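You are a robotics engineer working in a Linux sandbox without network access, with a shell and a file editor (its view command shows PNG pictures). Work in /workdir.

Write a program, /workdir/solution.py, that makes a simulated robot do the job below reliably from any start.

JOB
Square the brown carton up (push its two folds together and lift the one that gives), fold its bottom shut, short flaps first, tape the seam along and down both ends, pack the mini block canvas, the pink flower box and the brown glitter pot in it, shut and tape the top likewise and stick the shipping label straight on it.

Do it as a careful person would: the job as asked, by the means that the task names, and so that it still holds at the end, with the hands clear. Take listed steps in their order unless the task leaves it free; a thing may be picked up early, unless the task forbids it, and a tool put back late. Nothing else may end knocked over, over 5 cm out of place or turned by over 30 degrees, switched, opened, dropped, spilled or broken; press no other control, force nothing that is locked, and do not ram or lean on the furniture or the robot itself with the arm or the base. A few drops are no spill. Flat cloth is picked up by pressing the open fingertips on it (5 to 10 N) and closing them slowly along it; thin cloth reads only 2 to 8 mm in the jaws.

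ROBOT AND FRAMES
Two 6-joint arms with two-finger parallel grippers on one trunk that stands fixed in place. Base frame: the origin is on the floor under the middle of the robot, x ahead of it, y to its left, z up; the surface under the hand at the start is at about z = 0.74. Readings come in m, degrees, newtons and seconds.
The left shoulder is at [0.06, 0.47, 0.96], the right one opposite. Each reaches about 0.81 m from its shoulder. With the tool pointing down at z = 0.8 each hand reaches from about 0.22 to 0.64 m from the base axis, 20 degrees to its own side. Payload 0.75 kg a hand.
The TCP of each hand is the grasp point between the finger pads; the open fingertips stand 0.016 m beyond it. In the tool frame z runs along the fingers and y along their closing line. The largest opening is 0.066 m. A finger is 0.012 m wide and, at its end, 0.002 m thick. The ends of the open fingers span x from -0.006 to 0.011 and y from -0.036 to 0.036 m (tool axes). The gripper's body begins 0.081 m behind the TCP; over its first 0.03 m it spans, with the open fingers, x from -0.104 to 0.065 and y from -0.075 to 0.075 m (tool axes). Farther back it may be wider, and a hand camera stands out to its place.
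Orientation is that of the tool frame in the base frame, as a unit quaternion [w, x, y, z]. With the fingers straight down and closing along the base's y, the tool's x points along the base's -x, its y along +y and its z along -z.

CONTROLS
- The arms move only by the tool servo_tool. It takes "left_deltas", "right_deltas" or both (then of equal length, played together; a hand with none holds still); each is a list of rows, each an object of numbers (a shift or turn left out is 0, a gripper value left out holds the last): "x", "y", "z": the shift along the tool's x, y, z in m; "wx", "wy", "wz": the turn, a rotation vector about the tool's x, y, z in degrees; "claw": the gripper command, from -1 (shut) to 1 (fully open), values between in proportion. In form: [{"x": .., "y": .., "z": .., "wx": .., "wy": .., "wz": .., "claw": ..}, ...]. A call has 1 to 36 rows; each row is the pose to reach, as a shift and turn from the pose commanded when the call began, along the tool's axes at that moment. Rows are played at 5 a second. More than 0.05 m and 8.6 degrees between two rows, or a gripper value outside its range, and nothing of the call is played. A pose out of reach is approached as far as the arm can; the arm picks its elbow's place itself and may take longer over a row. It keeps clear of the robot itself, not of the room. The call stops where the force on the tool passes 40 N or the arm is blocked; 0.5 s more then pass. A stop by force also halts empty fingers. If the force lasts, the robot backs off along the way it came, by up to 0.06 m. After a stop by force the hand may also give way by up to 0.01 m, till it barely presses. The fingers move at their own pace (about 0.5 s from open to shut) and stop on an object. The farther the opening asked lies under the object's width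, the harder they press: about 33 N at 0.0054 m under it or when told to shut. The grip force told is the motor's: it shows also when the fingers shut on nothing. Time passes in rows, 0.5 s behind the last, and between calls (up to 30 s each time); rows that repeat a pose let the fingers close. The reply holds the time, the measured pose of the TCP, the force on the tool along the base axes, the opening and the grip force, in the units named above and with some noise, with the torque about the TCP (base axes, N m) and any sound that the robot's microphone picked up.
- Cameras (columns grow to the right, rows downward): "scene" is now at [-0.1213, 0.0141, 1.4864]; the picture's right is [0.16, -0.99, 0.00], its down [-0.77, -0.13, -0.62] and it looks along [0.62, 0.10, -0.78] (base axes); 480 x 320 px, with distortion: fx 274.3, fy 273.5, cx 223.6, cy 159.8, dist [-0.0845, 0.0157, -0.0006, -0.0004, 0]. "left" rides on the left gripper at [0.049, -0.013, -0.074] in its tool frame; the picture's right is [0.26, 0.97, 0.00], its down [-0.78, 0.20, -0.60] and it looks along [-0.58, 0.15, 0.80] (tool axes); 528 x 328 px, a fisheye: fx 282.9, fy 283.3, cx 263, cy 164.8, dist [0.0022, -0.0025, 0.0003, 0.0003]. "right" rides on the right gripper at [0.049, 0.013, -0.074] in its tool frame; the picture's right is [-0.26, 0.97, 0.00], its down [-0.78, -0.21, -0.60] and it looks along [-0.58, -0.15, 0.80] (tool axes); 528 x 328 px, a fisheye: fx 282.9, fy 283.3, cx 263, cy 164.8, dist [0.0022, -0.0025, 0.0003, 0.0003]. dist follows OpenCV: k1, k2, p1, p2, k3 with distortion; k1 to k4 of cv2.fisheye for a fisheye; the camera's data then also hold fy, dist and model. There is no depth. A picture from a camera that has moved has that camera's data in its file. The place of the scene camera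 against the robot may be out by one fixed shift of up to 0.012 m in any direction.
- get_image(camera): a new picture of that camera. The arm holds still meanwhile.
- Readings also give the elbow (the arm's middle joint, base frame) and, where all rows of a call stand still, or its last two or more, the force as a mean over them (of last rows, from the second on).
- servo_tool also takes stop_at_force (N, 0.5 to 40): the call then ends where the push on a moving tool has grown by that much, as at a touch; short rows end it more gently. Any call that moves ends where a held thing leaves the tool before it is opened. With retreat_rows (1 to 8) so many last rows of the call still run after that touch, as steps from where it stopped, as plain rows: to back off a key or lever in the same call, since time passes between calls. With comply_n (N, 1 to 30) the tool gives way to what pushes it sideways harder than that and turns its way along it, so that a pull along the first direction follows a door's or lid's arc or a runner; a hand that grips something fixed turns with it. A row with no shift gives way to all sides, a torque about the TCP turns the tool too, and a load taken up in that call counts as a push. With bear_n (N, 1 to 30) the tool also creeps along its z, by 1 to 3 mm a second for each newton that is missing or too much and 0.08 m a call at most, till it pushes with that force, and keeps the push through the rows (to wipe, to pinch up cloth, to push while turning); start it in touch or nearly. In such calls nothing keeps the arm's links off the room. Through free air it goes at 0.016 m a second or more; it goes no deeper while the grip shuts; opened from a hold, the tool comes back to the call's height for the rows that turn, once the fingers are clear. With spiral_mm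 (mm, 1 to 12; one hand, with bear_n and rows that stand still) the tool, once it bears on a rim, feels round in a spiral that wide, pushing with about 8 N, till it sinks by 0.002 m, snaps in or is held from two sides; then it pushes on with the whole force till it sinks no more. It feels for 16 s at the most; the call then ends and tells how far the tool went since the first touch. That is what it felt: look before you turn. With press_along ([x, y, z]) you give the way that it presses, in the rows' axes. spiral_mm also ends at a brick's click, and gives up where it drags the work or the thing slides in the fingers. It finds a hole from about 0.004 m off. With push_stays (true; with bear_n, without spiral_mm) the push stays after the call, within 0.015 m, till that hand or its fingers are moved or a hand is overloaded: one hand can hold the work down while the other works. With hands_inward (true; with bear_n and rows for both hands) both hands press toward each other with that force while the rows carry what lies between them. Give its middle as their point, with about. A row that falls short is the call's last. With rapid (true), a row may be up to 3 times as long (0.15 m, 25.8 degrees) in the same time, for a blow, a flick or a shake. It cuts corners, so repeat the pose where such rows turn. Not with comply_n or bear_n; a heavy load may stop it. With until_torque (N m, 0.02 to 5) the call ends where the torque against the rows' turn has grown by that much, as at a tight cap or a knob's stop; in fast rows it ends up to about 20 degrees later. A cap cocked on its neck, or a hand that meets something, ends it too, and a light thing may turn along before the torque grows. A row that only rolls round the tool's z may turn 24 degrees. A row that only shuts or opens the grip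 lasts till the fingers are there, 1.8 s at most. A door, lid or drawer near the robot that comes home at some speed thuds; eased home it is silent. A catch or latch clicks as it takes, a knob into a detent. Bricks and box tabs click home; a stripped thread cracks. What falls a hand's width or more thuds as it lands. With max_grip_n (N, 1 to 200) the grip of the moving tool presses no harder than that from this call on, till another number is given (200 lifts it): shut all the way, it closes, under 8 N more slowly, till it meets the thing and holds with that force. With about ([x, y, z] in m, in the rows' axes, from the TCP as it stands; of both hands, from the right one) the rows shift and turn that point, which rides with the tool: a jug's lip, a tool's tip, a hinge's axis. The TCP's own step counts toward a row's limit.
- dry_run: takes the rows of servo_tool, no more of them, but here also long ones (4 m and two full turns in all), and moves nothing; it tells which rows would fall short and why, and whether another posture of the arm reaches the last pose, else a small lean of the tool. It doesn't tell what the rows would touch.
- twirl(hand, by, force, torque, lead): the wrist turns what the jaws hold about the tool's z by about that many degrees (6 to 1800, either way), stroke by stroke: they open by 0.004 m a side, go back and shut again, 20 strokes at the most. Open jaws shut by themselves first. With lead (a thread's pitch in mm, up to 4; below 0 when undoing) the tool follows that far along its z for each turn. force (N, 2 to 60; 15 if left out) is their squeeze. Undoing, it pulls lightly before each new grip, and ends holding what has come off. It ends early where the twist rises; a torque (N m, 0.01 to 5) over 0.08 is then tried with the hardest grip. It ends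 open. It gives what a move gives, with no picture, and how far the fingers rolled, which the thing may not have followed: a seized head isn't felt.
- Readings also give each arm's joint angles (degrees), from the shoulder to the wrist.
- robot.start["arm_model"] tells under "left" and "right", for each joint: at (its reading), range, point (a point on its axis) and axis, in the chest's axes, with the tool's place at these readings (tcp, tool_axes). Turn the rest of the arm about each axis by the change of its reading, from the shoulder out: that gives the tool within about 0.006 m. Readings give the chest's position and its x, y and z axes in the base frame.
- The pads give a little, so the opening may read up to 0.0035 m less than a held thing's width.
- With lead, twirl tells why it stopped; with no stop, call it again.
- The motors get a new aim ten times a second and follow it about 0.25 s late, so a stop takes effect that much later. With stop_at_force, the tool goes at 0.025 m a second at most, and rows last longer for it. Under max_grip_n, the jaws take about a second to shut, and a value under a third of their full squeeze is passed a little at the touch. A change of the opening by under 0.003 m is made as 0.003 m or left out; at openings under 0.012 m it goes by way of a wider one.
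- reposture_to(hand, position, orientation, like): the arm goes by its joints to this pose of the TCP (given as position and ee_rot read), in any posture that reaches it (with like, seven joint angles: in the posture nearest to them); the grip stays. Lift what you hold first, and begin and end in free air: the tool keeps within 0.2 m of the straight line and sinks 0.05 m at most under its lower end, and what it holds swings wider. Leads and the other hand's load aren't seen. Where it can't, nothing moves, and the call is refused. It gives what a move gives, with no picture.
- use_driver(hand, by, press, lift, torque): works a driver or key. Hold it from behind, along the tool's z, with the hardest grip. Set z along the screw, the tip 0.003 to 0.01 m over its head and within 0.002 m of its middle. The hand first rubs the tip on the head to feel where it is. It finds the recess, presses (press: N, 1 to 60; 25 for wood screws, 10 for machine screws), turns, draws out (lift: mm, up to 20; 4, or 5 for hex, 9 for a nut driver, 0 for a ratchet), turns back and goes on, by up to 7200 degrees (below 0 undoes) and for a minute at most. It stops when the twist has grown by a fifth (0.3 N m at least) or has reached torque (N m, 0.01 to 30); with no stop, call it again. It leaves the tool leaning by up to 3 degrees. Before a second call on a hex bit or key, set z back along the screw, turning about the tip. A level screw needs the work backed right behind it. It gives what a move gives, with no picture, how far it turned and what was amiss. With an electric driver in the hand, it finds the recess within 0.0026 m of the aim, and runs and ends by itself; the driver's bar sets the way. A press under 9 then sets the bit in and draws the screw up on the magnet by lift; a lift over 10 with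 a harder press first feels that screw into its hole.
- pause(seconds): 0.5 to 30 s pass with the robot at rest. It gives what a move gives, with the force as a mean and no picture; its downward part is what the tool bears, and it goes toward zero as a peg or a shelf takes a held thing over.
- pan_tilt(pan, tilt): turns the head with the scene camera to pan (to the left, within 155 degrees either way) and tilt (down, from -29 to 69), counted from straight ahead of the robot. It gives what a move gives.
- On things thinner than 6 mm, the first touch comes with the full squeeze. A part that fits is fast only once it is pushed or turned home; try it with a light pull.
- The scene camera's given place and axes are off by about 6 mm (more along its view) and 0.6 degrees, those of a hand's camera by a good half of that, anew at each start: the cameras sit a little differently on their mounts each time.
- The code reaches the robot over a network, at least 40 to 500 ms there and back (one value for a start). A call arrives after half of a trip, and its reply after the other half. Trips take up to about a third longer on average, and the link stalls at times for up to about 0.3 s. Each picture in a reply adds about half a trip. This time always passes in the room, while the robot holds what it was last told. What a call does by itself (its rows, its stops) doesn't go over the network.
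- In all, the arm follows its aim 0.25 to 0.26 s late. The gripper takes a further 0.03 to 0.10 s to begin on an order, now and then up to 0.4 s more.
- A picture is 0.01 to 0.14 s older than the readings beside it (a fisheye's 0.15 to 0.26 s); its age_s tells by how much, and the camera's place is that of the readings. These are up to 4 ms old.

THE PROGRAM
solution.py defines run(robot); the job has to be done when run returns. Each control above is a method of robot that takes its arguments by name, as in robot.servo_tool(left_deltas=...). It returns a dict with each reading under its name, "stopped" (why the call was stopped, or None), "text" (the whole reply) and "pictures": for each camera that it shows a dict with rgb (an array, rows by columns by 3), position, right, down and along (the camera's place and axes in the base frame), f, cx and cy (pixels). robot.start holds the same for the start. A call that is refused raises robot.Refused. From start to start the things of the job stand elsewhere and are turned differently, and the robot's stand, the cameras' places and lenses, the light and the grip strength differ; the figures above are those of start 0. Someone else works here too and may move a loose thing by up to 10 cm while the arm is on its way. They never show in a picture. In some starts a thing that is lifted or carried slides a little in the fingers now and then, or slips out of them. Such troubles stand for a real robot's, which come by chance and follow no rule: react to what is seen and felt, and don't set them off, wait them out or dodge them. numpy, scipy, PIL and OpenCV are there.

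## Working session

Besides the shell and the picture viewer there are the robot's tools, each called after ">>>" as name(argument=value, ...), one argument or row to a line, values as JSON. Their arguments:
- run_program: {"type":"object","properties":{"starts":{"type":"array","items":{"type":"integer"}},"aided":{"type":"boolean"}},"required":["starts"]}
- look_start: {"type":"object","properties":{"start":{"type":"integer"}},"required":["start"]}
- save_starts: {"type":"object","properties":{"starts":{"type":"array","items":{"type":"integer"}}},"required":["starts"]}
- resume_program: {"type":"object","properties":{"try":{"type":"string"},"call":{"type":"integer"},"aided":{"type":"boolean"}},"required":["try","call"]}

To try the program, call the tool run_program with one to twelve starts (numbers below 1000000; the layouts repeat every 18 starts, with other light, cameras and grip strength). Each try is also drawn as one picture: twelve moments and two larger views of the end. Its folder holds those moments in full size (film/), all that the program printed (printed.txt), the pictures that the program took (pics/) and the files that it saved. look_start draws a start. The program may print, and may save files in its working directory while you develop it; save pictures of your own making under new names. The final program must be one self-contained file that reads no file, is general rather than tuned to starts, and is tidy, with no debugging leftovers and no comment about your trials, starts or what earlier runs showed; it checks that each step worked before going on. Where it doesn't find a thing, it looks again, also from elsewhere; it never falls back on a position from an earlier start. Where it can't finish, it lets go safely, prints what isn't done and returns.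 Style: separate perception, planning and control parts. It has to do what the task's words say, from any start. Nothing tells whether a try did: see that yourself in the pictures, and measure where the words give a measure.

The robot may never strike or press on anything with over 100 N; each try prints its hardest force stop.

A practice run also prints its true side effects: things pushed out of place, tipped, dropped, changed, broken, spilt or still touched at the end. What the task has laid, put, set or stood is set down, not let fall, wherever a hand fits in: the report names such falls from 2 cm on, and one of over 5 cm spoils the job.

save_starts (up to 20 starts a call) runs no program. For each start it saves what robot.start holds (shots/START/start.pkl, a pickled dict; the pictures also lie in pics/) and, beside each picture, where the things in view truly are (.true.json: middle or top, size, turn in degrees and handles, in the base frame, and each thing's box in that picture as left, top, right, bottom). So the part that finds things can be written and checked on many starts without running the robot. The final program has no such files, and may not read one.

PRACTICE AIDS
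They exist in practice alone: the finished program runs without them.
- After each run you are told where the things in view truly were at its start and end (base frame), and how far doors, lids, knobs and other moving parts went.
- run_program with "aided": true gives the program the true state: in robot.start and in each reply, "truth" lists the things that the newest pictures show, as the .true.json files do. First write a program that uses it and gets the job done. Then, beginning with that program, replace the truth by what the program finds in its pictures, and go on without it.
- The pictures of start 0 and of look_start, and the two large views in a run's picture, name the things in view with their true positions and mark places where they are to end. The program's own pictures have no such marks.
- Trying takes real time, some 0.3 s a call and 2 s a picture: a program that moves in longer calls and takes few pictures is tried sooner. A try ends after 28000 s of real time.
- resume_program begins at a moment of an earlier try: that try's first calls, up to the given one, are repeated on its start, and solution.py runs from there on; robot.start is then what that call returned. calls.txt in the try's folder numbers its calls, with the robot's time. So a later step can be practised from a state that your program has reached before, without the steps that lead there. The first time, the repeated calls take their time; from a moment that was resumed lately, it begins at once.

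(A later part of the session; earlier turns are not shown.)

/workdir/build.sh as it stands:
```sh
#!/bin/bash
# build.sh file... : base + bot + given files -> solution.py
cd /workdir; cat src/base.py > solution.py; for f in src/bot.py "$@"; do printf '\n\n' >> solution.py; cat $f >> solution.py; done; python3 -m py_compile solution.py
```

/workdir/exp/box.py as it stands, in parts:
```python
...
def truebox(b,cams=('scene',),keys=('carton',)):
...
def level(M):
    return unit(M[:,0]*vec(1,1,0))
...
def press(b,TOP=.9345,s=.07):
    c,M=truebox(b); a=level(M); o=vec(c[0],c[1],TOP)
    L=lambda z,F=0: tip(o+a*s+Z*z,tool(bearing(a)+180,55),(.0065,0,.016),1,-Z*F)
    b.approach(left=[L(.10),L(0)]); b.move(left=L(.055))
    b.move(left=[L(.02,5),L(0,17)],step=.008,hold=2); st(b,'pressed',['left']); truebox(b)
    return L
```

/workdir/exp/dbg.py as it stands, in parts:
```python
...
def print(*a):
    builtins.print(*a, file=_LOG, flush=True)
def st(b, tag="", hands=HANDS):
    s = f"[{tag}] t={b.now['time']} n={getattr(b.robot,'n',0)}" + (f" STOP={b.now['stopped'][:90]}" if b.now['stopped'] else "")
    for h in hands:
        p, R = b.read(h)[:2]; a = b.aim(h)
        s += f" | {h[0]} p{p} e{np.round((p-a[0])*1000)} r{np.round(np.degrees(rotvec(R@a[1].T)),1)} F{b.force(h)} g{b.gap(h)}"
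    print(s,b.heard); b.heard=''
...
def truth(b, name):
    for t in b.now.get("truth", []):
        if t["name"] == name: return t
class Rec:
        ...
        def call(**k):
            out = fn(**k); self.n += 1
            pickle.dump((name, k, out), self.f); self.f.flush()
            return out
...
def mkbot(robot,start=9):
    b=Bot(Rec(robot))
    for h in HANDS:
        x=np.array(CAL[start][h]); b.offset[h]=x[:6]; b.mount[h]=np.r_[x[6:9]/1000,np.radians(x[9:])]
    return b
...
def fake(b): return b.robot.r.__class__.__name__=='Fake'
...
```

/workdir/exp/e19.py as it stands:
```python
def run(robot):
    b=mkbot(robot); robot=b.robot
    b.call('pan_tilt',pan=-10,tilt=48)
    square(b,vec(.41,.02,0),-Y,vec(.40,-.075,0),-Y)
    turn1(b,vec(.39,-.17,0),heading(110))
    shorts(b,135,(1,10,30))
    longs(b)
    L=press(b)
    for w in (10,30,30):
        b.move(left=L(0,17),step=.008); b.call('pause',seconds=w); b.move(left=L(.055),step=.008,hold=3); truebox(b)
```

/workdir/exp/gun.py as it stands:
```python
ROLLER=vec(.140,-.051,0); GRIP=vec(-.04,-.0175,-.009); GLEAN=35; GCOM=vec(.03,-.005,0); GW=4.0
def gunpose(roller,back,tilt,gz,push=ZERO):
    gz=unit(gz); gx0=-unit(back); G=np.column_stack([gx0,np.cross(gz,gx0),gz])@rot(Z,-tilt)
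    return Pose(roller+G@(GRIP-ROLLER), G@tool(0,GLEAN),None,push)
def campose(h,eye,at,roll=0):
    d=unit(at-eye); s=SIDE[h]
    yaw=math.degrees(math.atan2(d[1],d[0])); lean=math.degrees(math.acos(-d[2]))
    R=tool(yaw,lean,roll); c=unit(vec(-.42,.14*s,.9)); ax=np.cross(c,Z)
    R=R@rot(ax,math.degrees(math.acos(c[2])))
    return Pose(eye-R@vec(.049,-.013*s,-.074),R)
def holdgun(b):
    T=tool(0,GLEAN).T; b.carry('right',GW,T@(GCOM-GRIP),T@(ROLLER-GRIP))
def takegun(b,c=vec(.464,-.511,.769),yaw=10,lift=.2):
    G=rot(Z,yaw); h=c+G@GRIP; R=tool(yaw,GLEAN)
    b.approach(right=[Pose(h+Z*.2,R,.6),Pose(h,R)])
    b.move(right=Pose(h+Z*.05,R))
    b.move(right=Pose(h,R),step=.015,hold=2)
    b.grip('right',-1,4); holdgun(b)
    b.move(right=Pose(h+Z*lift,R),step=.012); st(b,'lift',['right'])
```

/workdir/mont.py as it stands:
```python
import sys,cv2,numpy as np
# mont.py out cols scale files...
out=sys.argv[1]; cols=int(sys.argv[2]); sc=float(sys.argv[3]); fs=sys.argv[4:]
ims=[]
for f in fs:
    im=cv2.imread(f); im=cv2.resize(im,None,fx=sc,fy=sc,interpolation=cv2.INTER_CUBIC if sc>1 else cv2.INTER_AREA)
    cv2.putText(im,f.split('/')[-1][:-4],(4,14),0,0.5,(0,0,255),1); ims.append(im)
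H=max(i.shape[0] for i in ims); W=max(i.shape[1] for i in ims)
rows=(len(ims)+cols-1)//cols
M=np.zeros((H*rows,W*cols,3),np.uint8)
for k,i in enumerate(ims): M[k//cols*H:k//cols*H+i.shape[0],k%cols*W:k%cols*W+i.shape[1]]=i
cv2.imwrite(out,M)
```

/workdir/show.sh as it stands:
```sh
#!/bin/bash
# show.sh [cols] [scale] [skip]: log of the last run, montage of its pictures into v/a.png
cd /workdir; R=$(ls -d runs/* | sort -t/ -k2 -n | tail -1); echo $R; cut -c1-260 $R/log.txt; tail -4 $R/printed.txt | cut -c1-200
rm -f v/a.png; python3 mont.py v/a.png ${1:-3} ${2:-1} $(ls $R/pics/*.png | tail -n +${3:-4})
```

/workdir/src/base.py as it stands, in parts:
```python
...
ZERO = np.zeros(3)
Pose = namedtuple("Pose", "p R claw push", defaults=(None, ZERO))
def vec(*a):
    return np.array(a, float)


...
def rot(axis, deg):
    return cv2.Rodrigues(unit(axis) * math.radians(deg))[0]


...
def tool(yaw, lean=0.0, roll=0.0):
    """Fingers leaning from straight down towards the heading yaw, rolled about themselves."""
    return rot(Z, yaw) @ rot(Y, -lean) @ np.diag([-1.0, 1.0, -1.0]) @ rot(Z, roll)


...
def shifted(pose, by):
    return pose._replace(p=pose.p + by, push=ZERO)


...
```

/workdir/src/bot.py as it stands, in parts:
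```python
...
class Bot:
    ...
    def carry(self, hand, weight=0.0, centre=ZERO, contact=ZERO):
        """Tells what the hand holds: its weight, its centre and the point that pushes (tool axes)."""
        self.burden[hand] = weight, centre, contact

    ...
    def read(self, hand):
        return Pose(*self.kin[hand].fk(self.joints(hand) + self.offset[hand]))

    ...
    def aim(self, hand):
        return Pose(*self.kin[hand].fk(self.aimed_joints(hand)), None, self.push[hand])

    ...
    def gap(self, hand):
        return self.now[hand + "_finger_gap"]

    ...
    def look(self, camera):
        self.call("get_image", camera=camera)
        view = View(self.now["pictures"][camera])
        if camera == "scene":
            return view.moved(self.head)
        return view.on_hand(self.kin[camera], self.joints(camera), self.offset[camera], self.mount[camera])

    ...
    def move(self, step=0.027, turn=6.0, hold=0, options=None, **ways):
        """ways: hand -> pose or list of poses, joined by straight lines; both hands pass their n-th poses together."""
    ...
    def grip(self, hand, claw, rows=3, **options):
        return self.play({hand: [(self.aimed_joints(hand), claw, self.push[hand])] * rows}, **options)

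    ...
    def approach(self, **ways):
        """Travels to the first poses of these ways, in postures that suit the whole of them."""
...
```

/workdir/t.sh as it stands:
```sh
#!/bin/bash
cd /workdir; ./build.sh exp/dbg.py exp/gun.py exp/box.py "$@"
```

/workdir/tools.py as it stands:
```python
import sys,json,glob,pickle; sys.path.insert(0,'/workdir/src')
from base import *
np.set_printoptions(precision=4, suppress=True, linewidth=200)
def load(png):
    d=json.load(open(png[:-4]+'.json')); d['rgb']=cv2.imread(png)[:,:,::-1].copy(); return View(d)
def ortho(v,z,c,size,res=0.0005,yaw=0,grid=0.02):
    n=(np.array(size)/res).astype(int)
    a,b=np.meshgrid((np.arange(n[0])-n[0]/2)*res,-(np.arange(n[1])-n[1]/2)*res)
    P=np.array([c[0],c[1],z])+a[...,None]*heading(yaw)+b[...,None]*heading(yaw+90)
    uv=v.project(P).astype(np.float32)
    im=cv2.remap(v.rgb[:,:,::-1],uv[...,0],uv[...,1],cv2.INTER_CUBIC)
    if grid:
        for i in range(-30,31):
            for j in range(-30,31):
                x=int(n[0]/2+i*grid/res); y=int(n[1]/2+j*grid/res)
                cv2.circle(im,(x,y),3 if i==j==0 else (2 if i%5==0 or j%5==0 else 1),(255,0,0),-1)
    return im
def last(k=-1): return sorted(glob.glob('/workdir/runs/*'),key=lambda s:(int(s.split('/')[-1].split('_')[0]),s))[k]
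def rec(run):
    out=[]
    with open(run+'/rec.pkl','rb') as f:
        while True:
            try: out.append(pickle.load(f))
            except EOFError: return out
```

```bash
cd /workdir
tail -3 runs/039*/calls.txt; cat > exp/e18.py <<'E'
def run(robot):
    b=mkbot(robot); robot=b.robot
    takegun(b)
    L=press(b)
    c,M=truebox(b); a=level(M); TOP=.9345; o=vec(c[0],c[1],TOP); gz=np.cross(Z,a)
    P=lambda s,z,t,Fa=0,Fz=0: gunpose(o+a*s+Z*z,a,t,gz,a*Fa+Z*Fz)
    def go(tag,*w,step=.006,look=True):
        b.move(right=[P(*x) for x in w],step=step,turn=4,hold=2); st(b,tag,['right'])
        truebox(b); g=truth(b,'red tape gun'); G=b.read('right')[1]@tool(0,GLEAN).T
        if g: r=g['centre']+G@ROLLER-o; print('      roller',np.round(vec(r@a,r@gz,r[2])*1000),'cmd',w[-1],'tilt',g['tilt'])
    b.move(right=shifted(b.aim('right'),Z*.12))
    b.approach(right=[P(-.16,.06,80),P(-.15,-.045,83),P(-.1255,-.045,83),P(-.12,.02,83),P(0,.012,83),P(.16,.012,80),P(.15,-.04,80)])
    go('front',(-.15,-.045,83),step=.015)
    go('touch',(-.1255,-.045,83),(-.1255,-.045,83,3))
    go('up',(-.1255,-.005,83,3,2))
    go('up',(-.1255,.022,83,1,3)); b.look('left')
    go('edge',(-.095,.022,83,3)); b.look('left')
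    go('down',(-.09,.012,83,3,-5))
    go('along',(-.05,.012,83,3,-5)); b.look('left')
    go('along',(-.01,.012,83,3,-5)); b.look('left')
E
./t.sh exp/e18.py && python3 sim.py runs/039_start9 2>&1 | tail -5
```

```text
76 242.7 s pause
77 245.4 s servo_tool
78 245.6 s get_image
ok 45 s
```

>>> resume_program(
  try="039_start9",
  call=77,
  aided=true,
)

```text
start 9: the program ran to its end; ended at 293 s after 34 calls; force stops 0; side effects: order carton back bottom is still touched; order carton front bottom is still touched; picture: runs/040_start9/film.png
truly, at the start (base frame, m): brown carton middle [0.435, -0.09, 0.742], turned -90.0 degrees; mini block canvas middle [0.35, 0.1, 0.757], turned -87.0 degrees; brown carton inside top [0.385, -0.09, 0.823], turned -90.0 degrees; pink flower box middle [0.408, 0.21, 0.757], turned -159.0 degrees; brown glitter pot middle [0.517, 0.065, 0.76], turned 143.0 degrees; shipping label middle [0.545, 0.175, 0.815], turned -90.0 degrees; label feeder middle [0.571, 0.175, 0.777], turned -90.0 degrees; brown carton left bottom flap middle [0.343, -0.06, 0.748], turned to 0.0 degrees (shut 90.0, open 0.0); brown carton back bottom flap middle [0.339, -0.25, 0.751], turned to 0.0 degrees (shut 90.0, open 0.0); brown carton front bottom flap middle [0.339, -0.09, 0.742], turned to 0.0 degrees (shut 90.0, open 0.0); brown carton left wall middle [0.435, -0.06, 0.748], turned to 2.0 degrees (shut 90.0, open 0.0); brown carton back wall middle [0.435, -0.25, 0.751], turned to 178.0 degrees (shut 90.0, open 0.0); brown carton left top flap middle [0.527, -0.06, 0.748], turned to 0.0 degrees (shut 90.0, open 0.0); brown carton front top flap middle [0.531, -0.09, 0.742], turned to 0.0 degrees (shut 90.0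, open 0.0); brown carton back top flap middle [0.531, -0.25, 0.751], turned to 0.0 degrees (shut 90.0, open 0.0)
truly, at the end (base frame, m): brown carton middle [0.336, -0.172, 0.876], turned -71.0 degrees; mini block canvas middle [0.35, 0.1, 0.757], turned -87.0 degrees; brown carton inside top [0.414, -0.145, 0.926], turned -71.0 degrees; pink flower box middle [0.408, 0.21, 0.757], turned -159.0 degrees; brown glitter pot middle [0.517, 0.065, 0.76], turned 143.0 degrees; shipping label middle [0.545, 0.175, 0.815], turned -90.0 degrees; brown carton left bottom flap middle [0.391, -0.078, 0.928], turned to 90.0 degrees (shut 90.0, open 0.0); brown carton left wall middle [0.378, -0.039, 0.876], turned to 89.7 degrees (shut 90.0, open 0.0); brown carton front bottom flap middle [0.375, -0.158, 0.932], turned to 90.3 degrees (shut 90.0, open 0.0); brown carton back bottom flap middle [0.453, -0.132, 0.931], turned to 90.3 degrees (shut 90.0, open 0.0); brown carton back wall middle [0.491, -0.119, 0.876], turned to 90.3 degrees (shut 90.0, open 0.0); brown carton right bottom flap middle [0.437, -0.212, 0.928], turned to 90.0 degrees (shut 90.0, open 0.0); brown carton left top flap middle [0.377, -0.04, 0.784], turned to -0.0 degrees (shut 90.0, open 0.0); brown carton front top flap middle [0.335, -0.172, 0.78], turned to -1.4 degrees (shut 90.0, open 0.0); label feeder middle [0.571, 0.175, 0.777], turned -90.0 degrees; carton leaflet middle [0.759, -0.17, 0.873], turned -90.0 degrees
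truly, parts that move: brown carton left bottom flap turns from 90 (shut) to 0 (open) degrees: 0 at the start, 0 to 141.1 on the way, 90 at the end; brown carton back bottom flap turns from 90 (shut) to 0 (open) degrees: 0 at the start, 0 to 90.3 on the way, 90.3 at the end; brown carton front bottom flap turns from 90 (shut) to 0 (open) degrees: 0 at the start, 0 to 90.3 on the way, 90.3 at the end; brown carton left wall turns from 90 (shut) to 0 (open) degrees: 2 at the start, 2 to 135 on the way, 89.7 at the end; brown carton back wall turns from 90 (shut) to 0 (open) degrees: 178 at the start, 45 to 178 on the way, 90.3 at the end; brown carton left top flap turns from 90 (shut) to 0 (open) degrees: 0 at the start, 0 to 0 on the way, -0 at the end; brown carton front top flap turns from 90 (shut) to 0 (open) degrees: 0 at the start, -12.8 to 0.9 on the way, -1.4 at the end; brown carton back top flap turns from 90 (shut) to 0 (open) degrees: 0 at the start, 0 to 18.5 on the way, 8 at the end
```

```bash
cd /workdir && ./show.sh 3 1.0 8 | sed 's/ res 0.00[0-9]*//; s/\[\]//'
```

```text
runs/040_start9
[lift] t=256.6 n=5 STOP=stopped in row 7 (right hand): the held thing left the tool; the commanded pose is now the | r p[ 0.433 -0.538  0.838] e[0. 0. 0.] r[0. 0. 0.] F[ 2.5 -0.4  0.4] g0.0 
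    box [ 0.412 -0.146  0.876] a [-0.325  0.946  0.002] u [-0.002  0.001 -1.   ]  bBf=53 btf=7 bw=90 fBf=53 ftf=-0 lBf=88 ltf=-0 lw=90 rBf=88 
[pressed] t=262.0 n=9 | l p[ 0.386 -0.07   0.951] e[-1.  0.  2.] r[-0.2  0.1 -0.7] F[ 2.1  0.2 35. ] g0.0657 
    box [ 0.413 -0.146  0.876] a [-0.324  0.946  0.   ] u [-0.004 -0.001 -1.   ]  bBf=90 btf=7 bw=90 fBf=90 ftf=-1 lBf=90 ltf=-0 lw=90 rBf=90 
    box [ 0.413 -0.146  0.876] a [-0.324  0.946  0.   ] u [-0.004 -0.001 -1.   ]  bBf=90 btf=7 bw=90 fBf=90 ftf=-1 lBf=90 ltf=-0 lw=90 rBf=90 
[front] t=273.6 n=15 | r p[ 0.474 -0.291  1.081] e[1. 4. 9.] r[ 0.3 -1.2  1. ] F[-0.1  1.1  4. ] g0.0 
    box [ 0.413 -0.146  0.876] a [-0.325  0.946 -0.   ] u [-0.001 -0.001 -1.   ]  bBf=90 btf=8 bw=90 fBf=90 ftf=-1 lBf=90 ltf=-0 lw=90 rBf=90 
[touch] t=276.2 n=17 | r p[ 0.462 -0.257  1.081] e[-4. 15.  9.] r[ 3.  -0.8  0.7] F[-4.5 -4.2 -1.3] g0.0 
    box [ 0.413 -0.146  0.876] a [-0.325  0.946 -0.   ] u [-0.001 -0.001 -1.   ]  bBf=90 btf=8 bw=90 fBf=90 ftf=-1 lBf=90 ltf=-0 lw=90 rBf=90 
[up] t=279.0 n=19 | r p[ 0.461 -0.256  1.126] e[-5. 16. 14.] r[ 4.  -1.4  1.1] F[ 2.1  0.6 -4.7] g0.0 
    box [ 0.413 -0.146  0.876] a [-0.325  0.946 -0.   ] u [-0.001 -0.001 -1.   ]  bBf=90 btf=8 bw=90 fBf=90 ftf=-1 lBf=90 ltf=-0 lw=90 rBf=90 
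[up] t=281.4 n=21 | r p[ 0.463 -0.264  1.156] e[-2.  9. 17.] r[ 2.5 -2.3  1.2] F[ 0.8  1.2 -4.4] g0.0 
    box [ 0.413 -0.145  0.876] a [-0.325  0.946 -0.001] u [-0.001 -0.002 -1.   ]  bBf=90 btf=8 bw=90 fBf=90 ftf=-1 lBf=90 ltf=-0 lw=90 rBf=90 
[edge] t=284.2 n=24 | r p[ 0.45  -0.231  1.149] e[-6. 13.  9.] r[ 3.1 -0.8  0.9] F[-4.1 -4.8 -3.2] g0.0 
    box [ 0.413 -0.145  0.876] a [-0.325  0.946 -0.001] u [-0.001 -0.002 -1.   ]  bBf=90 btf=8 bw=90 fBf=90 ftf=-1 lBf=90 ltf=-0 lw=90 rBf=90 
[down] t=286.2 n=27 | r p[ 0.449 -0.227  1.128] e[-5. 11. -2.] r[1.8 0.8 0.8] F[0.6 1.1 3.2] g0.0 
    box [ 0.413 -0.145  0.876] a [-0.325  0.946 -0.001] u [-0.001 -0.002 -1.   ]  bBf=90 btf=8 bw=90 fBf=90 ftf=-1 lBf=90 ltf=-0 lw=90 rBf=90 
[along] t=289.0 n=29 | r p[ 0.434 -0.188  1.124] e[-7. 12. -5.] r[1.6 0.7 0.6] F[-4.8 -6.1 -3.9] g0.0 
    box [ 0.414 -0.145  0.876] a [-0.324  0.946 -0.001] u [-0.002 -0.002 -1.   ]  bBf=90 btf=8 bw=90 fBf=90 ftf=-1 lBf=90 ltf=-0 lw=90 rBf=90 
[along] t=292.0 n=32 | r p[ 0.42  -0.152  1.123] e[-8. 11. -6.] r[1.7 0.9 0.9] F[-4.7 -7.7 -3.1] g0.0 
    box [ 0.414 -0.145  0.876] a [-0.322  0.947 -0.   ] u [-0.004 -0.002 -1.   ]  bBf=90 btf=8 bw=90 fBf=90 ftf=-1 lBf=90 ltf=-0 lw=90 rBf=90 
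```

View /workdir/v/a.png

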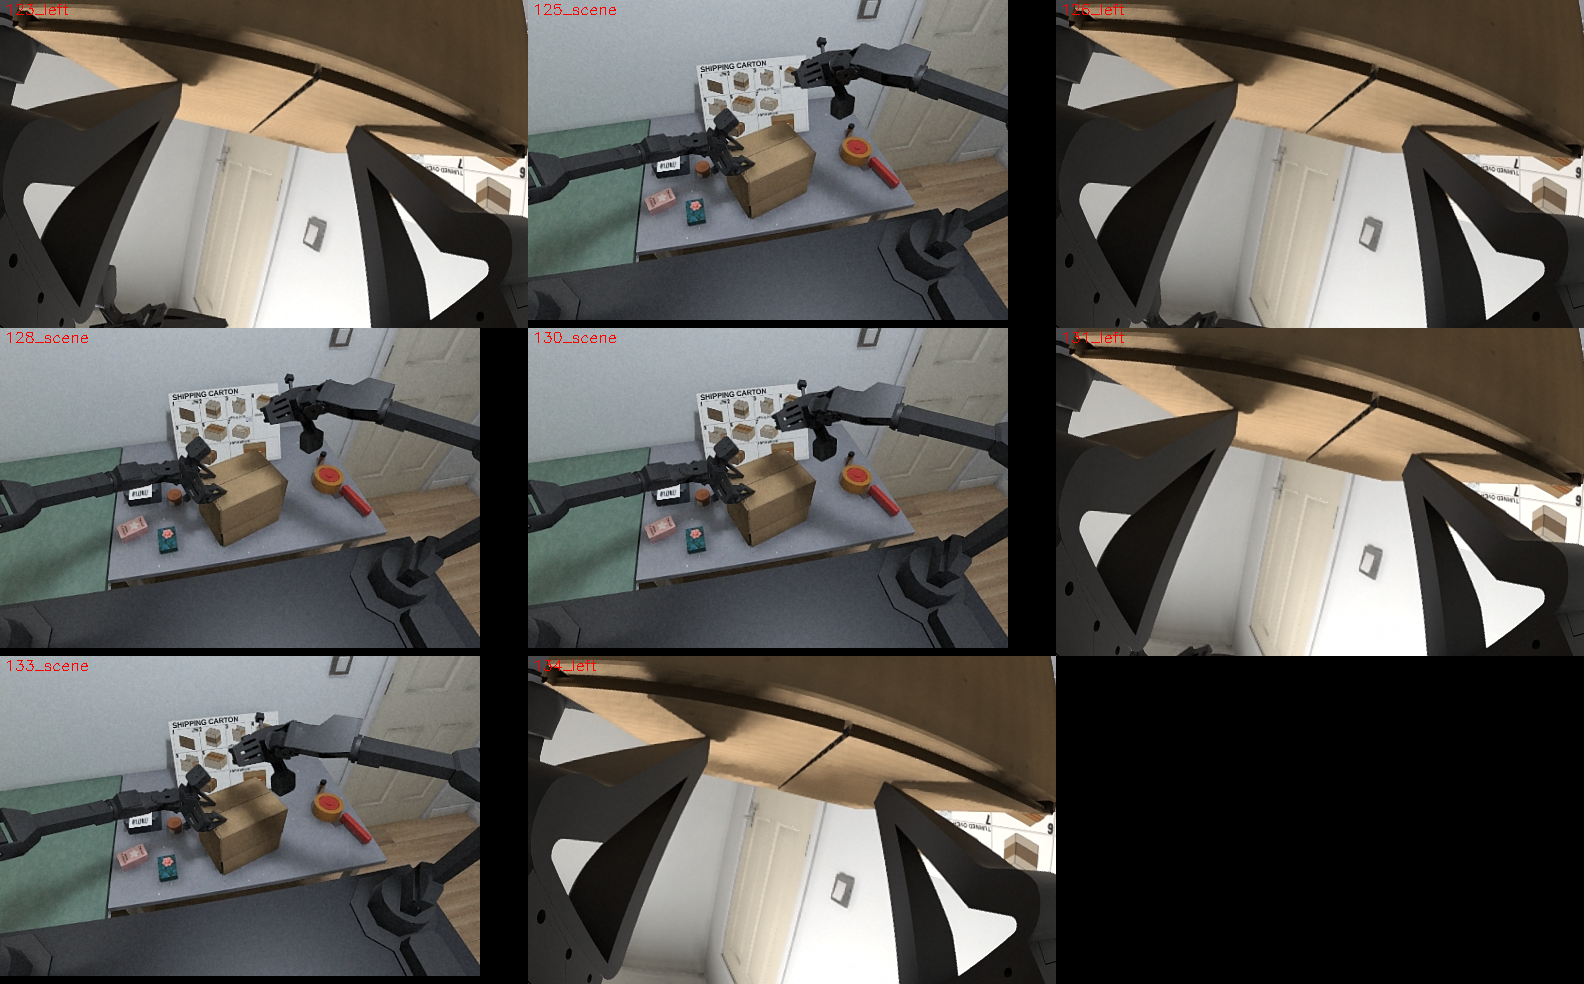

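```bash
cd /workdir && python3 - <<'E'
from tools import *
for run,sl in (('040',slice(0,8)),('010',slice(0,12)),('036',slice(0,12))):
    print(run)
    R=[r for r in rec(glob.glob(f'runs/{run}*')[0]) if r[0]!='note'][sl]
    for n,k,o in R:
        if n=='servo_tool' and 'right_deltas' in k: print(o['time'],len(k['right_deltas']),o['right_position'],o['right_finger_gap'],o['right_finger_force'],o['right_ft_force'],o['stopped'],[l for l in o['text'].split('\n') if l.startswith('heard')])
R=rec('runs/040_start9')
for n,k,o in R:
    if n=='get_image':
        for t in o.get('truth',[]):
            if 'gun' in t['name']: print(t)
E
python3 mont.py v/a.png 3 1 runs/040*/film/0[0-5]*.png
```

```text
040
248.7 13 [0.4273, -0.5383, 0.9611] 0.0529 0.1 [0.6, -0.3, 4.4] None []
250.6 6 [0.4331, -0.5385, 0.8153] 0.0529 0.1 [0.1, -1.0, 2.8] None []
252.5 6 [0.4333, -0.5431, 0.7629] 0.0529 1.0 [-5.1, 1.2, 5.3] None []
254.2 4 [0.4344, -0.5433, 0.7631] 0.0219 33.5 [-2.8, 0.1, 4.3] None []
256.6 17 [0.4371, -0.5391, 0.8402] 0.0 23.5 [2.5, -0.4, 0.4] stopped in row 7 (right hand): the held thing left the tool; the commanded pose is now the measured one []
010
9.0 16 [0.4286, -0.5341, 0.8427] 0.0529 0.0 [-5.9, 3.8, 3.6] None []
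11.3 8 [0.4333, -0.5407, 0.7668] 0.0529 0.0 [-1.6, 0.2, 4.9] None []
13.0 4 [0.4339, -0.5398, 0.7668] 0.0217 33.3 [-4.3, 1.3, 3.9] None []
16.9 16 [0.423, -0.5342, 0.9004] 0.0217 32.9 [2.8, 0.5, -12.8] None []
21.9 20 [0.3974, -0.2321, 0.941] 0.0217 32.3 [2.2, 0.3, 2.1] None []
24.7 8 [0.3948, -0.2339, 0.8842] 0.0217 33.2 [-3.0, -0.3, 3.1] None []
036
182.8 4 [0.2784, -0.2009, 1.0729] 0.066 0.2 [0.7, 0.8, -6.2] None []
187.0 17 [0.397, -0.3725, 0.9809] 0.0529 0.0 [-0.7, 0.6, 3.5] None []
189.9 11 [0.4239, -0.5373, 0.9609] 0.0529 0.0 [0.5, -0.4, 4.4] None []
191.9 5 [0.4259, -0.5386, 0.8413] 0.0529 0.1 [1.2, -1.7, 3.7] None []
194.2 8 [0.4321, -0.541, 0.762] 0.0529 0.1 [-4.7, 2.4, 5.4] None []
195.9 4 [0.4325, -0.5407, 0.7622] 0.0219 33.6 [-6.5, 3.3, 4.4] None []
199.6 15 [0.4231, -0.5377, 0.9035] 0.0217 33.0 [2.4, 0.3, -11.5] None []
{'name': 'red tape gun', 'centre': [0.46, -0.522, 0.769], 'size': [0.307, 0.125, 0.058], 'yaw': 15.0, 'tilt': 0, 'foot_top_z': [0.74, 0.798], 'handles': [[0.374, -0.562, 0.769]]}
{'name': 'red tape gun', 'centre': [0.46, -0.522, 0.769], 'size': [0.307, 0.125, 0.058], 'yaw': 15.0, 'tilt': 0, 'foot_top_z': [0.74, 0.798], 'handles': [[0.374, -0.562, 0.769]]}
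{'name': 'red tape gun', 'centre': [0.46, -0.522, 0.769], 'size': [0.307, 0.125, 0.058], 'yaw': 15.0, 'tilt': 0, 'foot_top_z': [0.74, 0.798], 'handles': [[0.374, -0.562, 0.769]]}
```

View /workdir/v/a.png

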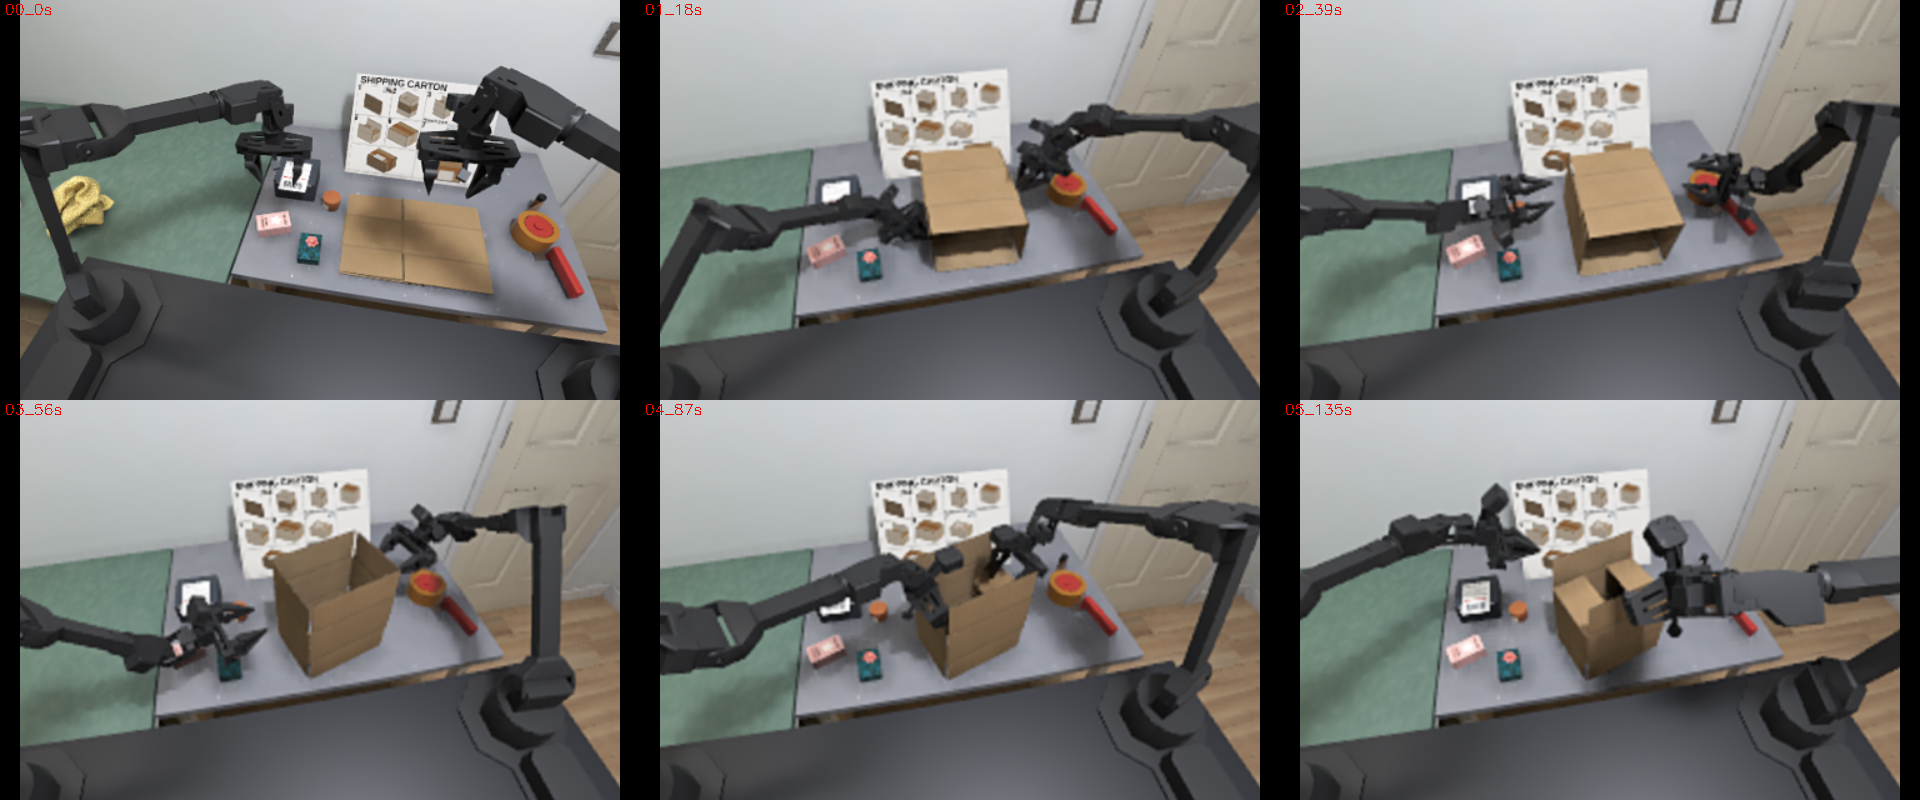

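```bash
cd /workdir && python3 - <<'E'
from tools import *
s=set()
for n,k,o in rec('runs/039_start9'):
    if n=='get_image':
        for t in o.get('truth',[]):
            if 'gun' in t['name']: s.add((tuple(t['centre']),t['yaw']))
print(s)
E
cat > exp/e20.py <<'E'
def run(robot):
    b=mkbot(robot); robot=b.robot
    b.call('pan_tilt',pan=-30,tilt=48)
    def gun():
        b.look('scene'); g=truth(b,'red tape gun'); return np.array(g['centre']),g['yaw'],g['tilt'],np.array(g['handles'][0])
    for gx,gz,lean in ((-.04,-.009,35),(-.04,-.009,35),(-.047,-.009,35),(-.047,-.013,31),(-.055,-.013,31),(-.047,-.004,39),(-.047,-.009,35),(-.047,-.013,31)):
        c,yaw,t,_=gun(); G=rot(Z,yaw); h=c+G@vec(gx,-.0175,gz); R=tool(yaw,lean)
        b.approach(right=[Pose(h+Z*.08,R,.6),Pose(h,R)])
        b.move(right=Pose(h,R),step=.012,hold=2); b.grip('right',-1,4); holdgun(b)
        def rel(tag):
            c,y,t,hd=gun(); P=b.read('right'); T=tool(0,lean)@P.R.T
            d=T@(c-hd); print(tag,'tcp in gun frame',np.round(-(T@(c-P.p))*1000),'droop',round(math.degrees(math.asin(-d[2]/np.linalg.norm(d))),1),'tilt',t,'gap',b.gap('right'),b.now['stopped'])
        print(gx,gz,lean); rel('  grip')
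        s=b.move(right=Pose(h+Z*.03,R),step=.012); rel('  3cm')
        if not s: s=b.move(right=Pose(h+Z*.10,R),step=.012); rel('  10cm')
        if not s:
            b.move(right=[Pose(h+Z*.06,R),Pose(h+Z*.10,R)]*3,step=.04); rel('  shaken')
            b.move(right=Pose(h+Z*.001,R),step=.012,hold=1)
        b.carry('right'); b.grip('right',.6,3); b.move(right=shifted(b.aim('right'),Z*.08))
E
./t.sh exp/e20.py
```

```text
{((0.464, -0.511, 0.769), 10.0)}
```

>>> run_program(
  starts=[9],
  aided=true,
)

```text
start 9: the program crashed; ended at 2 s after 2 calls; force stops 0; side effects: none; picture: runs/041_start9/film.png
truly, at the start (base frame, m): brown carton middle [0.435, -0.09, 0.742], turned -90.0 degrees; mini block canvas middle [0.35, 0.1, 0.757], turned -87.0 degrees; brown carton inside top [0.385, -0.09, 0.823], turned -90.0 degrees; pink flower box middle [0.408, 0.21, 0.757], turned -159.0 degrees; brown glitter pot middle [0.517, 0.065, 0.76], turned 143.0 degrees; shipping label middle [0.545, 0.175, 0.815], turned -90.0 degrees; label feeder middle [0.571, 0.175, 0.777], turned -90.0 degrees; brown carton left bottom flap middle [0.343, -0.06, 0.748], turned to 0.0 degrees (shut 90.0, open 0.0); brown carton back bottom flap middle [0.339, -0.25, 0.751], turned to 0.0 degrees (shut 90.0, open 0.0); brown carton front bottom flap middle [0.339, -0.09, 0.742], turned to 0.0 degrees (shut 90.0, open 0.0); brown carton left wall middle [0.435, -0.06, 0.748], turned to 2.0 degrees (shut 90.0, open 0.0); brown carton back wall middle [0.435, -0.25, 0.751], turned to 178.0 degrees (shut 90.0, open 0.0); brown carton left top flap middle [0.527, -0.06, 0.748], turned to 0.0 degrees (shut 90.0, open 0.0); brown carton front top flap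 middle [0.531, -0.09, 0.742], turned to 0.0 degrees (shut 90.0, open 0.0); brown carton back top flap middle [0.531, -0.25, 0.751], turned to 0.0 degrees (shut 90.0, open 0.0)
truly, at the end (base frame, m): brown carton middle [0.435, -0.09, 0.742], turned -90.0 degrees; mini block canvas middle [0.35, 0.1, 0.757], turned -87.0 degrees; brown carton inside top [0.385, -0.09, 0.823], turned -90.0 degrees; pink flower box middle [0.408, 0.21, 0.757], turned -159.0 degrees; brown glitter pot middle [0.517, 0.065, 0.76], turned 143.0 degrees; shipping label middle [0.545, 0.175, 0.815], turned -90.0 degrees; label feeder middle [0.571, 0.175, 0.777], turned -90.0 degrees; brown carton left bottom flap middle [0.343, -0.06, 0.748], turned to 0.0 degrees (shut 90.0, open 0.0); brown carton back bottom flap middle [0.339, -0.25, 0.751], turned to 0.0 degrees (shut 90.0, open 0.0); brown carton front bottom flap middle [0.339, -0.09, 0.742], turned to 0.0 degrees (shut 90.0, open 0.0); brown carton left wall middle [0.435, -0.06, 0.748], turned to 2.0 degrees (shut 90.0, open 0.0); brown carton back wall middle [0.435, -0.25, 0.751], turned to 178.0 degrees (shut 90.0, open 0.0); brown carton left top flap middle [0.527, -0.06, 0.748], turned to 0.0 degrees (shut 90.0, open 0.0); brown carton front top flap middle [0.531, -0.09, 0.742], turned to 0.0 degrees (shut 90.0, open 0.0); brown carton back top flap middle [0.531, -0.25, 0.751], turned to 0.0 degrees (shut 90.0, open 0.0)
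truly, parts that move: brown carton left bottom flap turns from 90 (shut) to 0 (open) degrees: 0 at the start, 0 to 0 on the way, 0 at the end; brown carton back bottom flap turns from 90 (shut) to 0 (open) degrees: 0 at the start, 0 to 0 on the way, 0 at the end; brown carton front bottom flap turns from 90 (shut) to 0 (open) degrees: 0 at the start, 0 to 0 on the way, 0 at the end; brown carton left wall turns from 90 (shut) to 0 (open) degrees: 2 at the start, 2 to 2 on the way, 2 at the end; brown carton back wall turns from 90 (shut) to 0 (open) degrees: 178 at the start, 178 to 178 on the way, 178 at the end; brown carton left top flap turns from 90 (shut) to 0 (open) degrees: 0 at the start, 0 to 0 on the way, 0 at the end; brown carton front top flap turns from 90 (shut) to 0 (open) degrees: 0 at the start, 0 to 0 on the way, 0 at the end; brown carton back top flap turns from 90 (shut) to 0 (open) degrees: 0 at the start, 0 to 0 on the way, 0 at the end
Traceback (most recent call last):
  File "solution.py", line 588, in run
    c,yaw,t,_=gun(); G=rot(Z,yaw); h=c+G@vec(gx,-.0175,gz); R=tool(yaw,lean)
              ~~~^^
  File "solution.py", line 586, in gun
    b.look('scene'); g=truth(b,'red tape gun'); return np.array(g['centre']),g['yaw'],g['tilt'],np.array(g['handles'][0])
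                                                                ~^^^^^^^^^^
TypeError: 'NoneType' object is not subscriptable
```

```bash
cd /workdir && ./show.sh 5 0.6 4 | sed 's/ res 0.00[0-9]*//; s/\[\]//'
```

```text
runs/041_start9
  File "solution.py", line 586, in gun
    b.look('scene'); g=truth(b,'red tape gun'); return np.array(g['centre']),g['yaw'],g['tilt'],np.array(g['handles'][0])
                                                                ~^^^^^^^^^^
TypeError: 'NoneType' object is not subscriptable
```

```bash
cd /workdir && python3 - <<'E'
s=open('exp/e20.py').read()
s=s.replace("b.look('scene'); g=truth(b,'red tape gun'); return","b.look('scene'); g=truth(b,'red tape gun')\n        if not g: b.look('right'); g=truth(b,'red tape gun')\n        return")
s=s.replace("    def gun():","    b.approach(right=[Pose(vec(.40,-.54,.88),tool(10,35),.6)])\n    def gun():")
open('exp/e20.py','w').write(s)
E
./t.sh exp/e20.py
```

```text
(no output)
```

>>> run_program(
  starts=[9],
  aided=true,
)

```text
start 9: the program ran to its end; ended at 154 s after 114 calls; force stops 2, the hardest at 49 N; side effects: none; picture: runs/042_start9/film.png
truly, at the start (base frame, m): brown carton middle [0.435, -0.09, 0.742], turned -90.0 degrees; mini block canvas middle [0.35, 0.1, 0.757], turned -87.0 degrees; brown carton inside top [0.385, -0.09, 0.823], turned -90.0 degrees; pink flower box middle [0.408, 0.21, 0.757], turned -159.0 degrees; brown glitter pot middle [0.517, 0.065, 0.76], turned 143.0 degrees; shipping label middle [0.545, 0.175, 0.815], turned -90.0 degrees; label feeder middle [0.571, 0.175, 0.777], turned -90.0 degrees; brown carton left bottom flap middle [0.343, -0.06, 0.748], turned to 0.0 degrees (shut 90.0, open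 0.0); brown carton back bottom flap middle [0.339, -0.25, 0.751], turned to 0.0 degrees (shut 90.0, open 0.0); brown carton front bottom flap middle [0.339, -0.09, 0.742], turned to 0.0 degrees (shut 90.0, open 0.0); brown carton left wall middle [0.435, -0.06, 0.748], turned to 2.0 degrees (shut 90.0, open 0.0); brown carton back wall middle [0.435, -0.25, 0.751], turned to 178.0 degrees (shut 90.0, open 0.0); brown carton left top flap middle [0.527, -0.06, 0.748], turned to 0.0 degrees (shut 90.0, open 0.0); brown carton front top flap middle [0.531, -0.09, 0.742], turned to 0.0 degrees (shut 90.0, open 0.0); brown carton back top flap middle [0.531, -0.25, 0.751], turned to 0.0 degrees (shut 90.0, open 0.0)
truly, at the end (base frame, m): brown carton middle [0.435, -0.09, 0.742], turned -90.0 degrees; mini block canvas middle [0.35, 0.1, 0.757], turned -87.0 degrees; brown carton inside top [0.385, -0.09, 0.823], turned -90.0 degrees; pink flower box middle [0.408, 0.21, 0.757], turned -159.0 degrees; brown glitter pot middle [0.517, 0.065, 0.76], turned 143.0 degrees; shipping label middle [0.545, 0.175, 0.815], turned -90.0 degrees; red tape gun middle [0.507, -0.522, 0.769], turned 12.0 degrees; label feeder middle [0.571, 0.175, 0.777], turned -90.0 degrees; brown carton right wall middle [0.435, -0.28, 0.745], turned to 2.0 degrees (shut 90.0, open 0.0); brown carton right top flap middle [0.528, -0.28, 0.745], turned to -0.0 degrees (shut 90.0, open 0.0); brown carton back wall middle [0.435, -0.25, 0.751], turned to 178.0 degrees (shut 90.0, open 0.0); brown carton back top flap middle [0.531, -0.25, 0.751], turned to 0.0 degrees (shut 90.0, open 0.0); brown carton left bottom flap middle [0.343, -0.06, 0.748], turned to 0.0 degrees (shut 90.0, open 0.0);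 brown carton left wall middle [0.435, -0.06, 0.748], turned to 2.0 degrees (shut 90.0, open 0.0); brown carton back bottom flap middle [0.339, -0.25, 0.751], turned to 0.0 degrees (shut 90.0, open 0.0); brown carton front bottom flap middle [0.339, -0.09, 0.742], turned to 0.0 degrees (shut 90.0, open 0.0)
truly, parts that move: brown carton left bottom flap turns from 90 (shut) to 0 (open) degrees: 0 at the start, 0 to 0 on the way, 0 at the end; brown carton back bottom flap turns from 90 (shut) to 0 (open) degrees: 0 at the start, 0 to 0 on the way, 0 at the end; brown carton front bottom flap turns from 90 (shut) to 0 (open) degrees: 0 at the start, 0 to 0 on the way, 0 at the end; brown carton left wall turns from 90 (shut) to 0 (open) degrees: 2 at the start, 2 to 2 on the way, 2 at the end; brown carton back wall turns from 90 (shut) to 0 (open) degrees: 178 at the start, 178 to 178 on the way, 178 at the end; brown carton left top flap turns from 90 (shut) to 0 (open) degrees: 0 at the start, 0 to 0 on the way, 0 at the end; brown carton front top flap turns from 90 (shut) to 0 (open) degrees: 0 at the start, 0 to 0 on the way, 0 at the end; brown carton back top flap turns from 90 (shut) to 0 (open) degrees: 0 at the start, 0 to 0 on the way, 0 at the end
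```

```bash
cd /workdir && ./show.sh 5 0.6 4 | sed 's/ res 0.00[0-9]*//; s/\[\]//'
```

```text
runs/042_start9
-0.04 -0.009 35
  grip tcp in gun frame [-42. -15.  -9.] droop -0.1 tilt 0 gap 0.0217 None
  3cm tcp in gun frame [-42. -15.  -9.] droop -0.2 tilt 1 gap 0.0217 None
  10cm tcp in gun frame [-42. -15. -10.] droop -0.4 tilt 1 gap 0.0217 None
  shaken tcp in gun frame [-42. -15. -10.] droop -0.2 tilt 1 gap 0.0217 None
-0.04 -0.009 35
  grip tcp in gun frame [-42. -15.  -9.] droop -0.1 tilt 0 gap 0.0217 None
  3cm tcp in gun frame [-42. -16.  -9.] droop 0.3 tilt 0 gap 0.0217 None
  10cm tcp in gun frame [-44. -16. -11.] droop -0.1 tilt 0 gap 0.0217 None
  shaken tcp in gun frame [-43. -16. -10.] droop 0.0 tilt 0 gap 0.0217 None
-0.047 -0.009 35
  grip tcp in gun frame [-48. -15.  -9.] droop -0.1 tilt 0 gap 0.0216 None
  3cm tcp in gun frame [-48. -16.  -9.] droop -0.2 tilt 1 gap 0.0216 None
  10cm tcp in gun frame [-49. -16. -11.] droop -0.4 tilt 0 gap 0.0216 None
  shaken tcp in gun frame [-48. -16. -11.] droop -0.2 tilt 0 gap 0.0216 None
-0.047 -0.013 31
  grip tcp in gun frame [-49. -14. -10.] droop 0.5 tilt 0 gap 0.0216 None
  3cm tcp in gun frame [-51. -13.  -9.] droop 2.4 tilt 3 gap 0.0216 None
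  10cm tcp in gun frame [-50. -14.  -9.] droop 2.6 tilt 3 gap 0.0216 None
  shaken tcp in gun frame [-50. -14.  -9.] droop 2.7 tilt 3 gap 0.0216 None
-0.055 -0.013 31
  grip tcp in gun frame [-55. -13. -10.] droop 0.4 tilt 0 gap 0.0216 None
  3cm tcp in gun frame [-56. -14.  -8.] droop 2.9 tilt 3 gap 0.0216 None
  10cm tcp in gun frame [-57. -14.  -9.] droop 2.5 tilt 3 gap 0.0216 None
  shaken tcp in gun frame [-55. -15.  -8.] droop 3.1 tilt 3 gap 0.0216 None
-0.047 -0.004 39
  grip tcp in gun frame [-50. -16.  -5.] droop -0.6 tilt 1 gap 0.0217 None
  3cm tcp in gun frame [-50. -15.  -5.] droop -0.4 tilt 1 gap 0.0217 None
  10cm tcp in gun frame [-50. -16.   1.] droop 2.2 tilt 3 gap 0.0217 None
  shaken tcp in gun frame [-49. -16.   2.] droop 2.1 tilt 3 gap 0.0217 None
-0.047 -0.009 35
  grip tcp in gun frame [-49. -15. -11.] droop -0.9 tilt 1 gap 0.0216 None
  3cm tcp in gun frame [-45. -14.  21.] droop 1.0 tilt 1 gap 0.0216 None
  10cm tcp in gun frame [-40. -15.  32.] droop 17.3 tilt 18 gap 0.0217 None
  shaken tcp in gun frame [-42. -16.  34.] droop 18.0 tilt 18 gap 0.0217 None
-0.047 -0.013 31
  grip tcp in gun frame [-50. -21. -11.] droop 0.1 tilt 0 gap 0.0449 None
  3cm tcp in gun frame [-47. -19.  18.] droop 0.0 tilt 0 gap 0.0449 None
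  10cm tcp in gun frame [-45. -20.  88.] droop 0.2 tilt 0 gap 0.0449 None
  shaken tcp in gun frame [-46. -22.  90.] droop 0.3 tilt 0 gap 0.0449 None
```

```bash
cd /workdir
python3 - <<'E'
s=open('exp/gun.py').read()
s=s.replace("GRIP=vec(-.04,-.0175,-.009)","GRIP=vec(-.046,-.0165,-.0085)")
s=s[:s.index("def takegun")]+'''def truegun(b):
    if fake(b): return vec(.464,-.511,.769),10
    for cam in ('right','scene'):
        b.look(cam); g=truth(b,'red tape gun')
        if g: return np.array(g['centre']),g['yaw']
    return vec(.464,-.511,.769),10
def inhand(b):
    if fake(b): return ZERO
    c,_=truegun(b); P=b.read('right'); d=-(tool(0,GLEAN)@P.R.T@(c-P.p))-GRIP; print('   in hand',np.round(d*1000)); return d
def takegun(b,lift=.1):
    b.approach(right=[Pose(vec(.40,-.54,.90),tool(10,35),.6)])
    for k in range(4):
        c,yaw=truegun(b); G=rot(Z,yaw); h=c+G@GRIP; R=tool(yaw,GLEAN)
        b.move(right=Pose(h+Z*.05,R,.6))
        b.move(right=Pose(h,R),step=.015,hold=2)
        b.grip('right',-1,4); holdgun(b)
        s=b.move(right=Pose(h+Z*lift,R),step=.015); st(b,'lift',['right'])
        if not s:
            d=inhand(b)
            if np.abs(d).max()<.005: return
            b.move(right=Pose(h+Z*max(d[2],0),R),step=.012)
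        b.carry('right'); b.grip('right',.6,3); b.move(right=Pose(h+Z*.12,R))
    raise Exception('no gun')
'''
open('exp/gun.py','w').write(s)
s=open('exp/e18.py').read()
s=s.replace("    takegun(b)\n    L=press(b)\n","    L=press(b)\n    takegun(b)\n").replace("shifted(b.aim('right'),Z*.12)","shifted(b.aim('right'),Z*.2)").replace("    go('front'","    inhand(b); go('front'")
open('exp/e18.py','w').write(s)
s=open('exp/box.py').read()
s=s.replace("L(0,17)]","L(0,13)]")
open('exp/box.py','w').write(s)
E
./t.sh exp/e18.py && python3 sim.py runs/039_start9 2>&1 | tail -5
```

```text
ok 46 s
```

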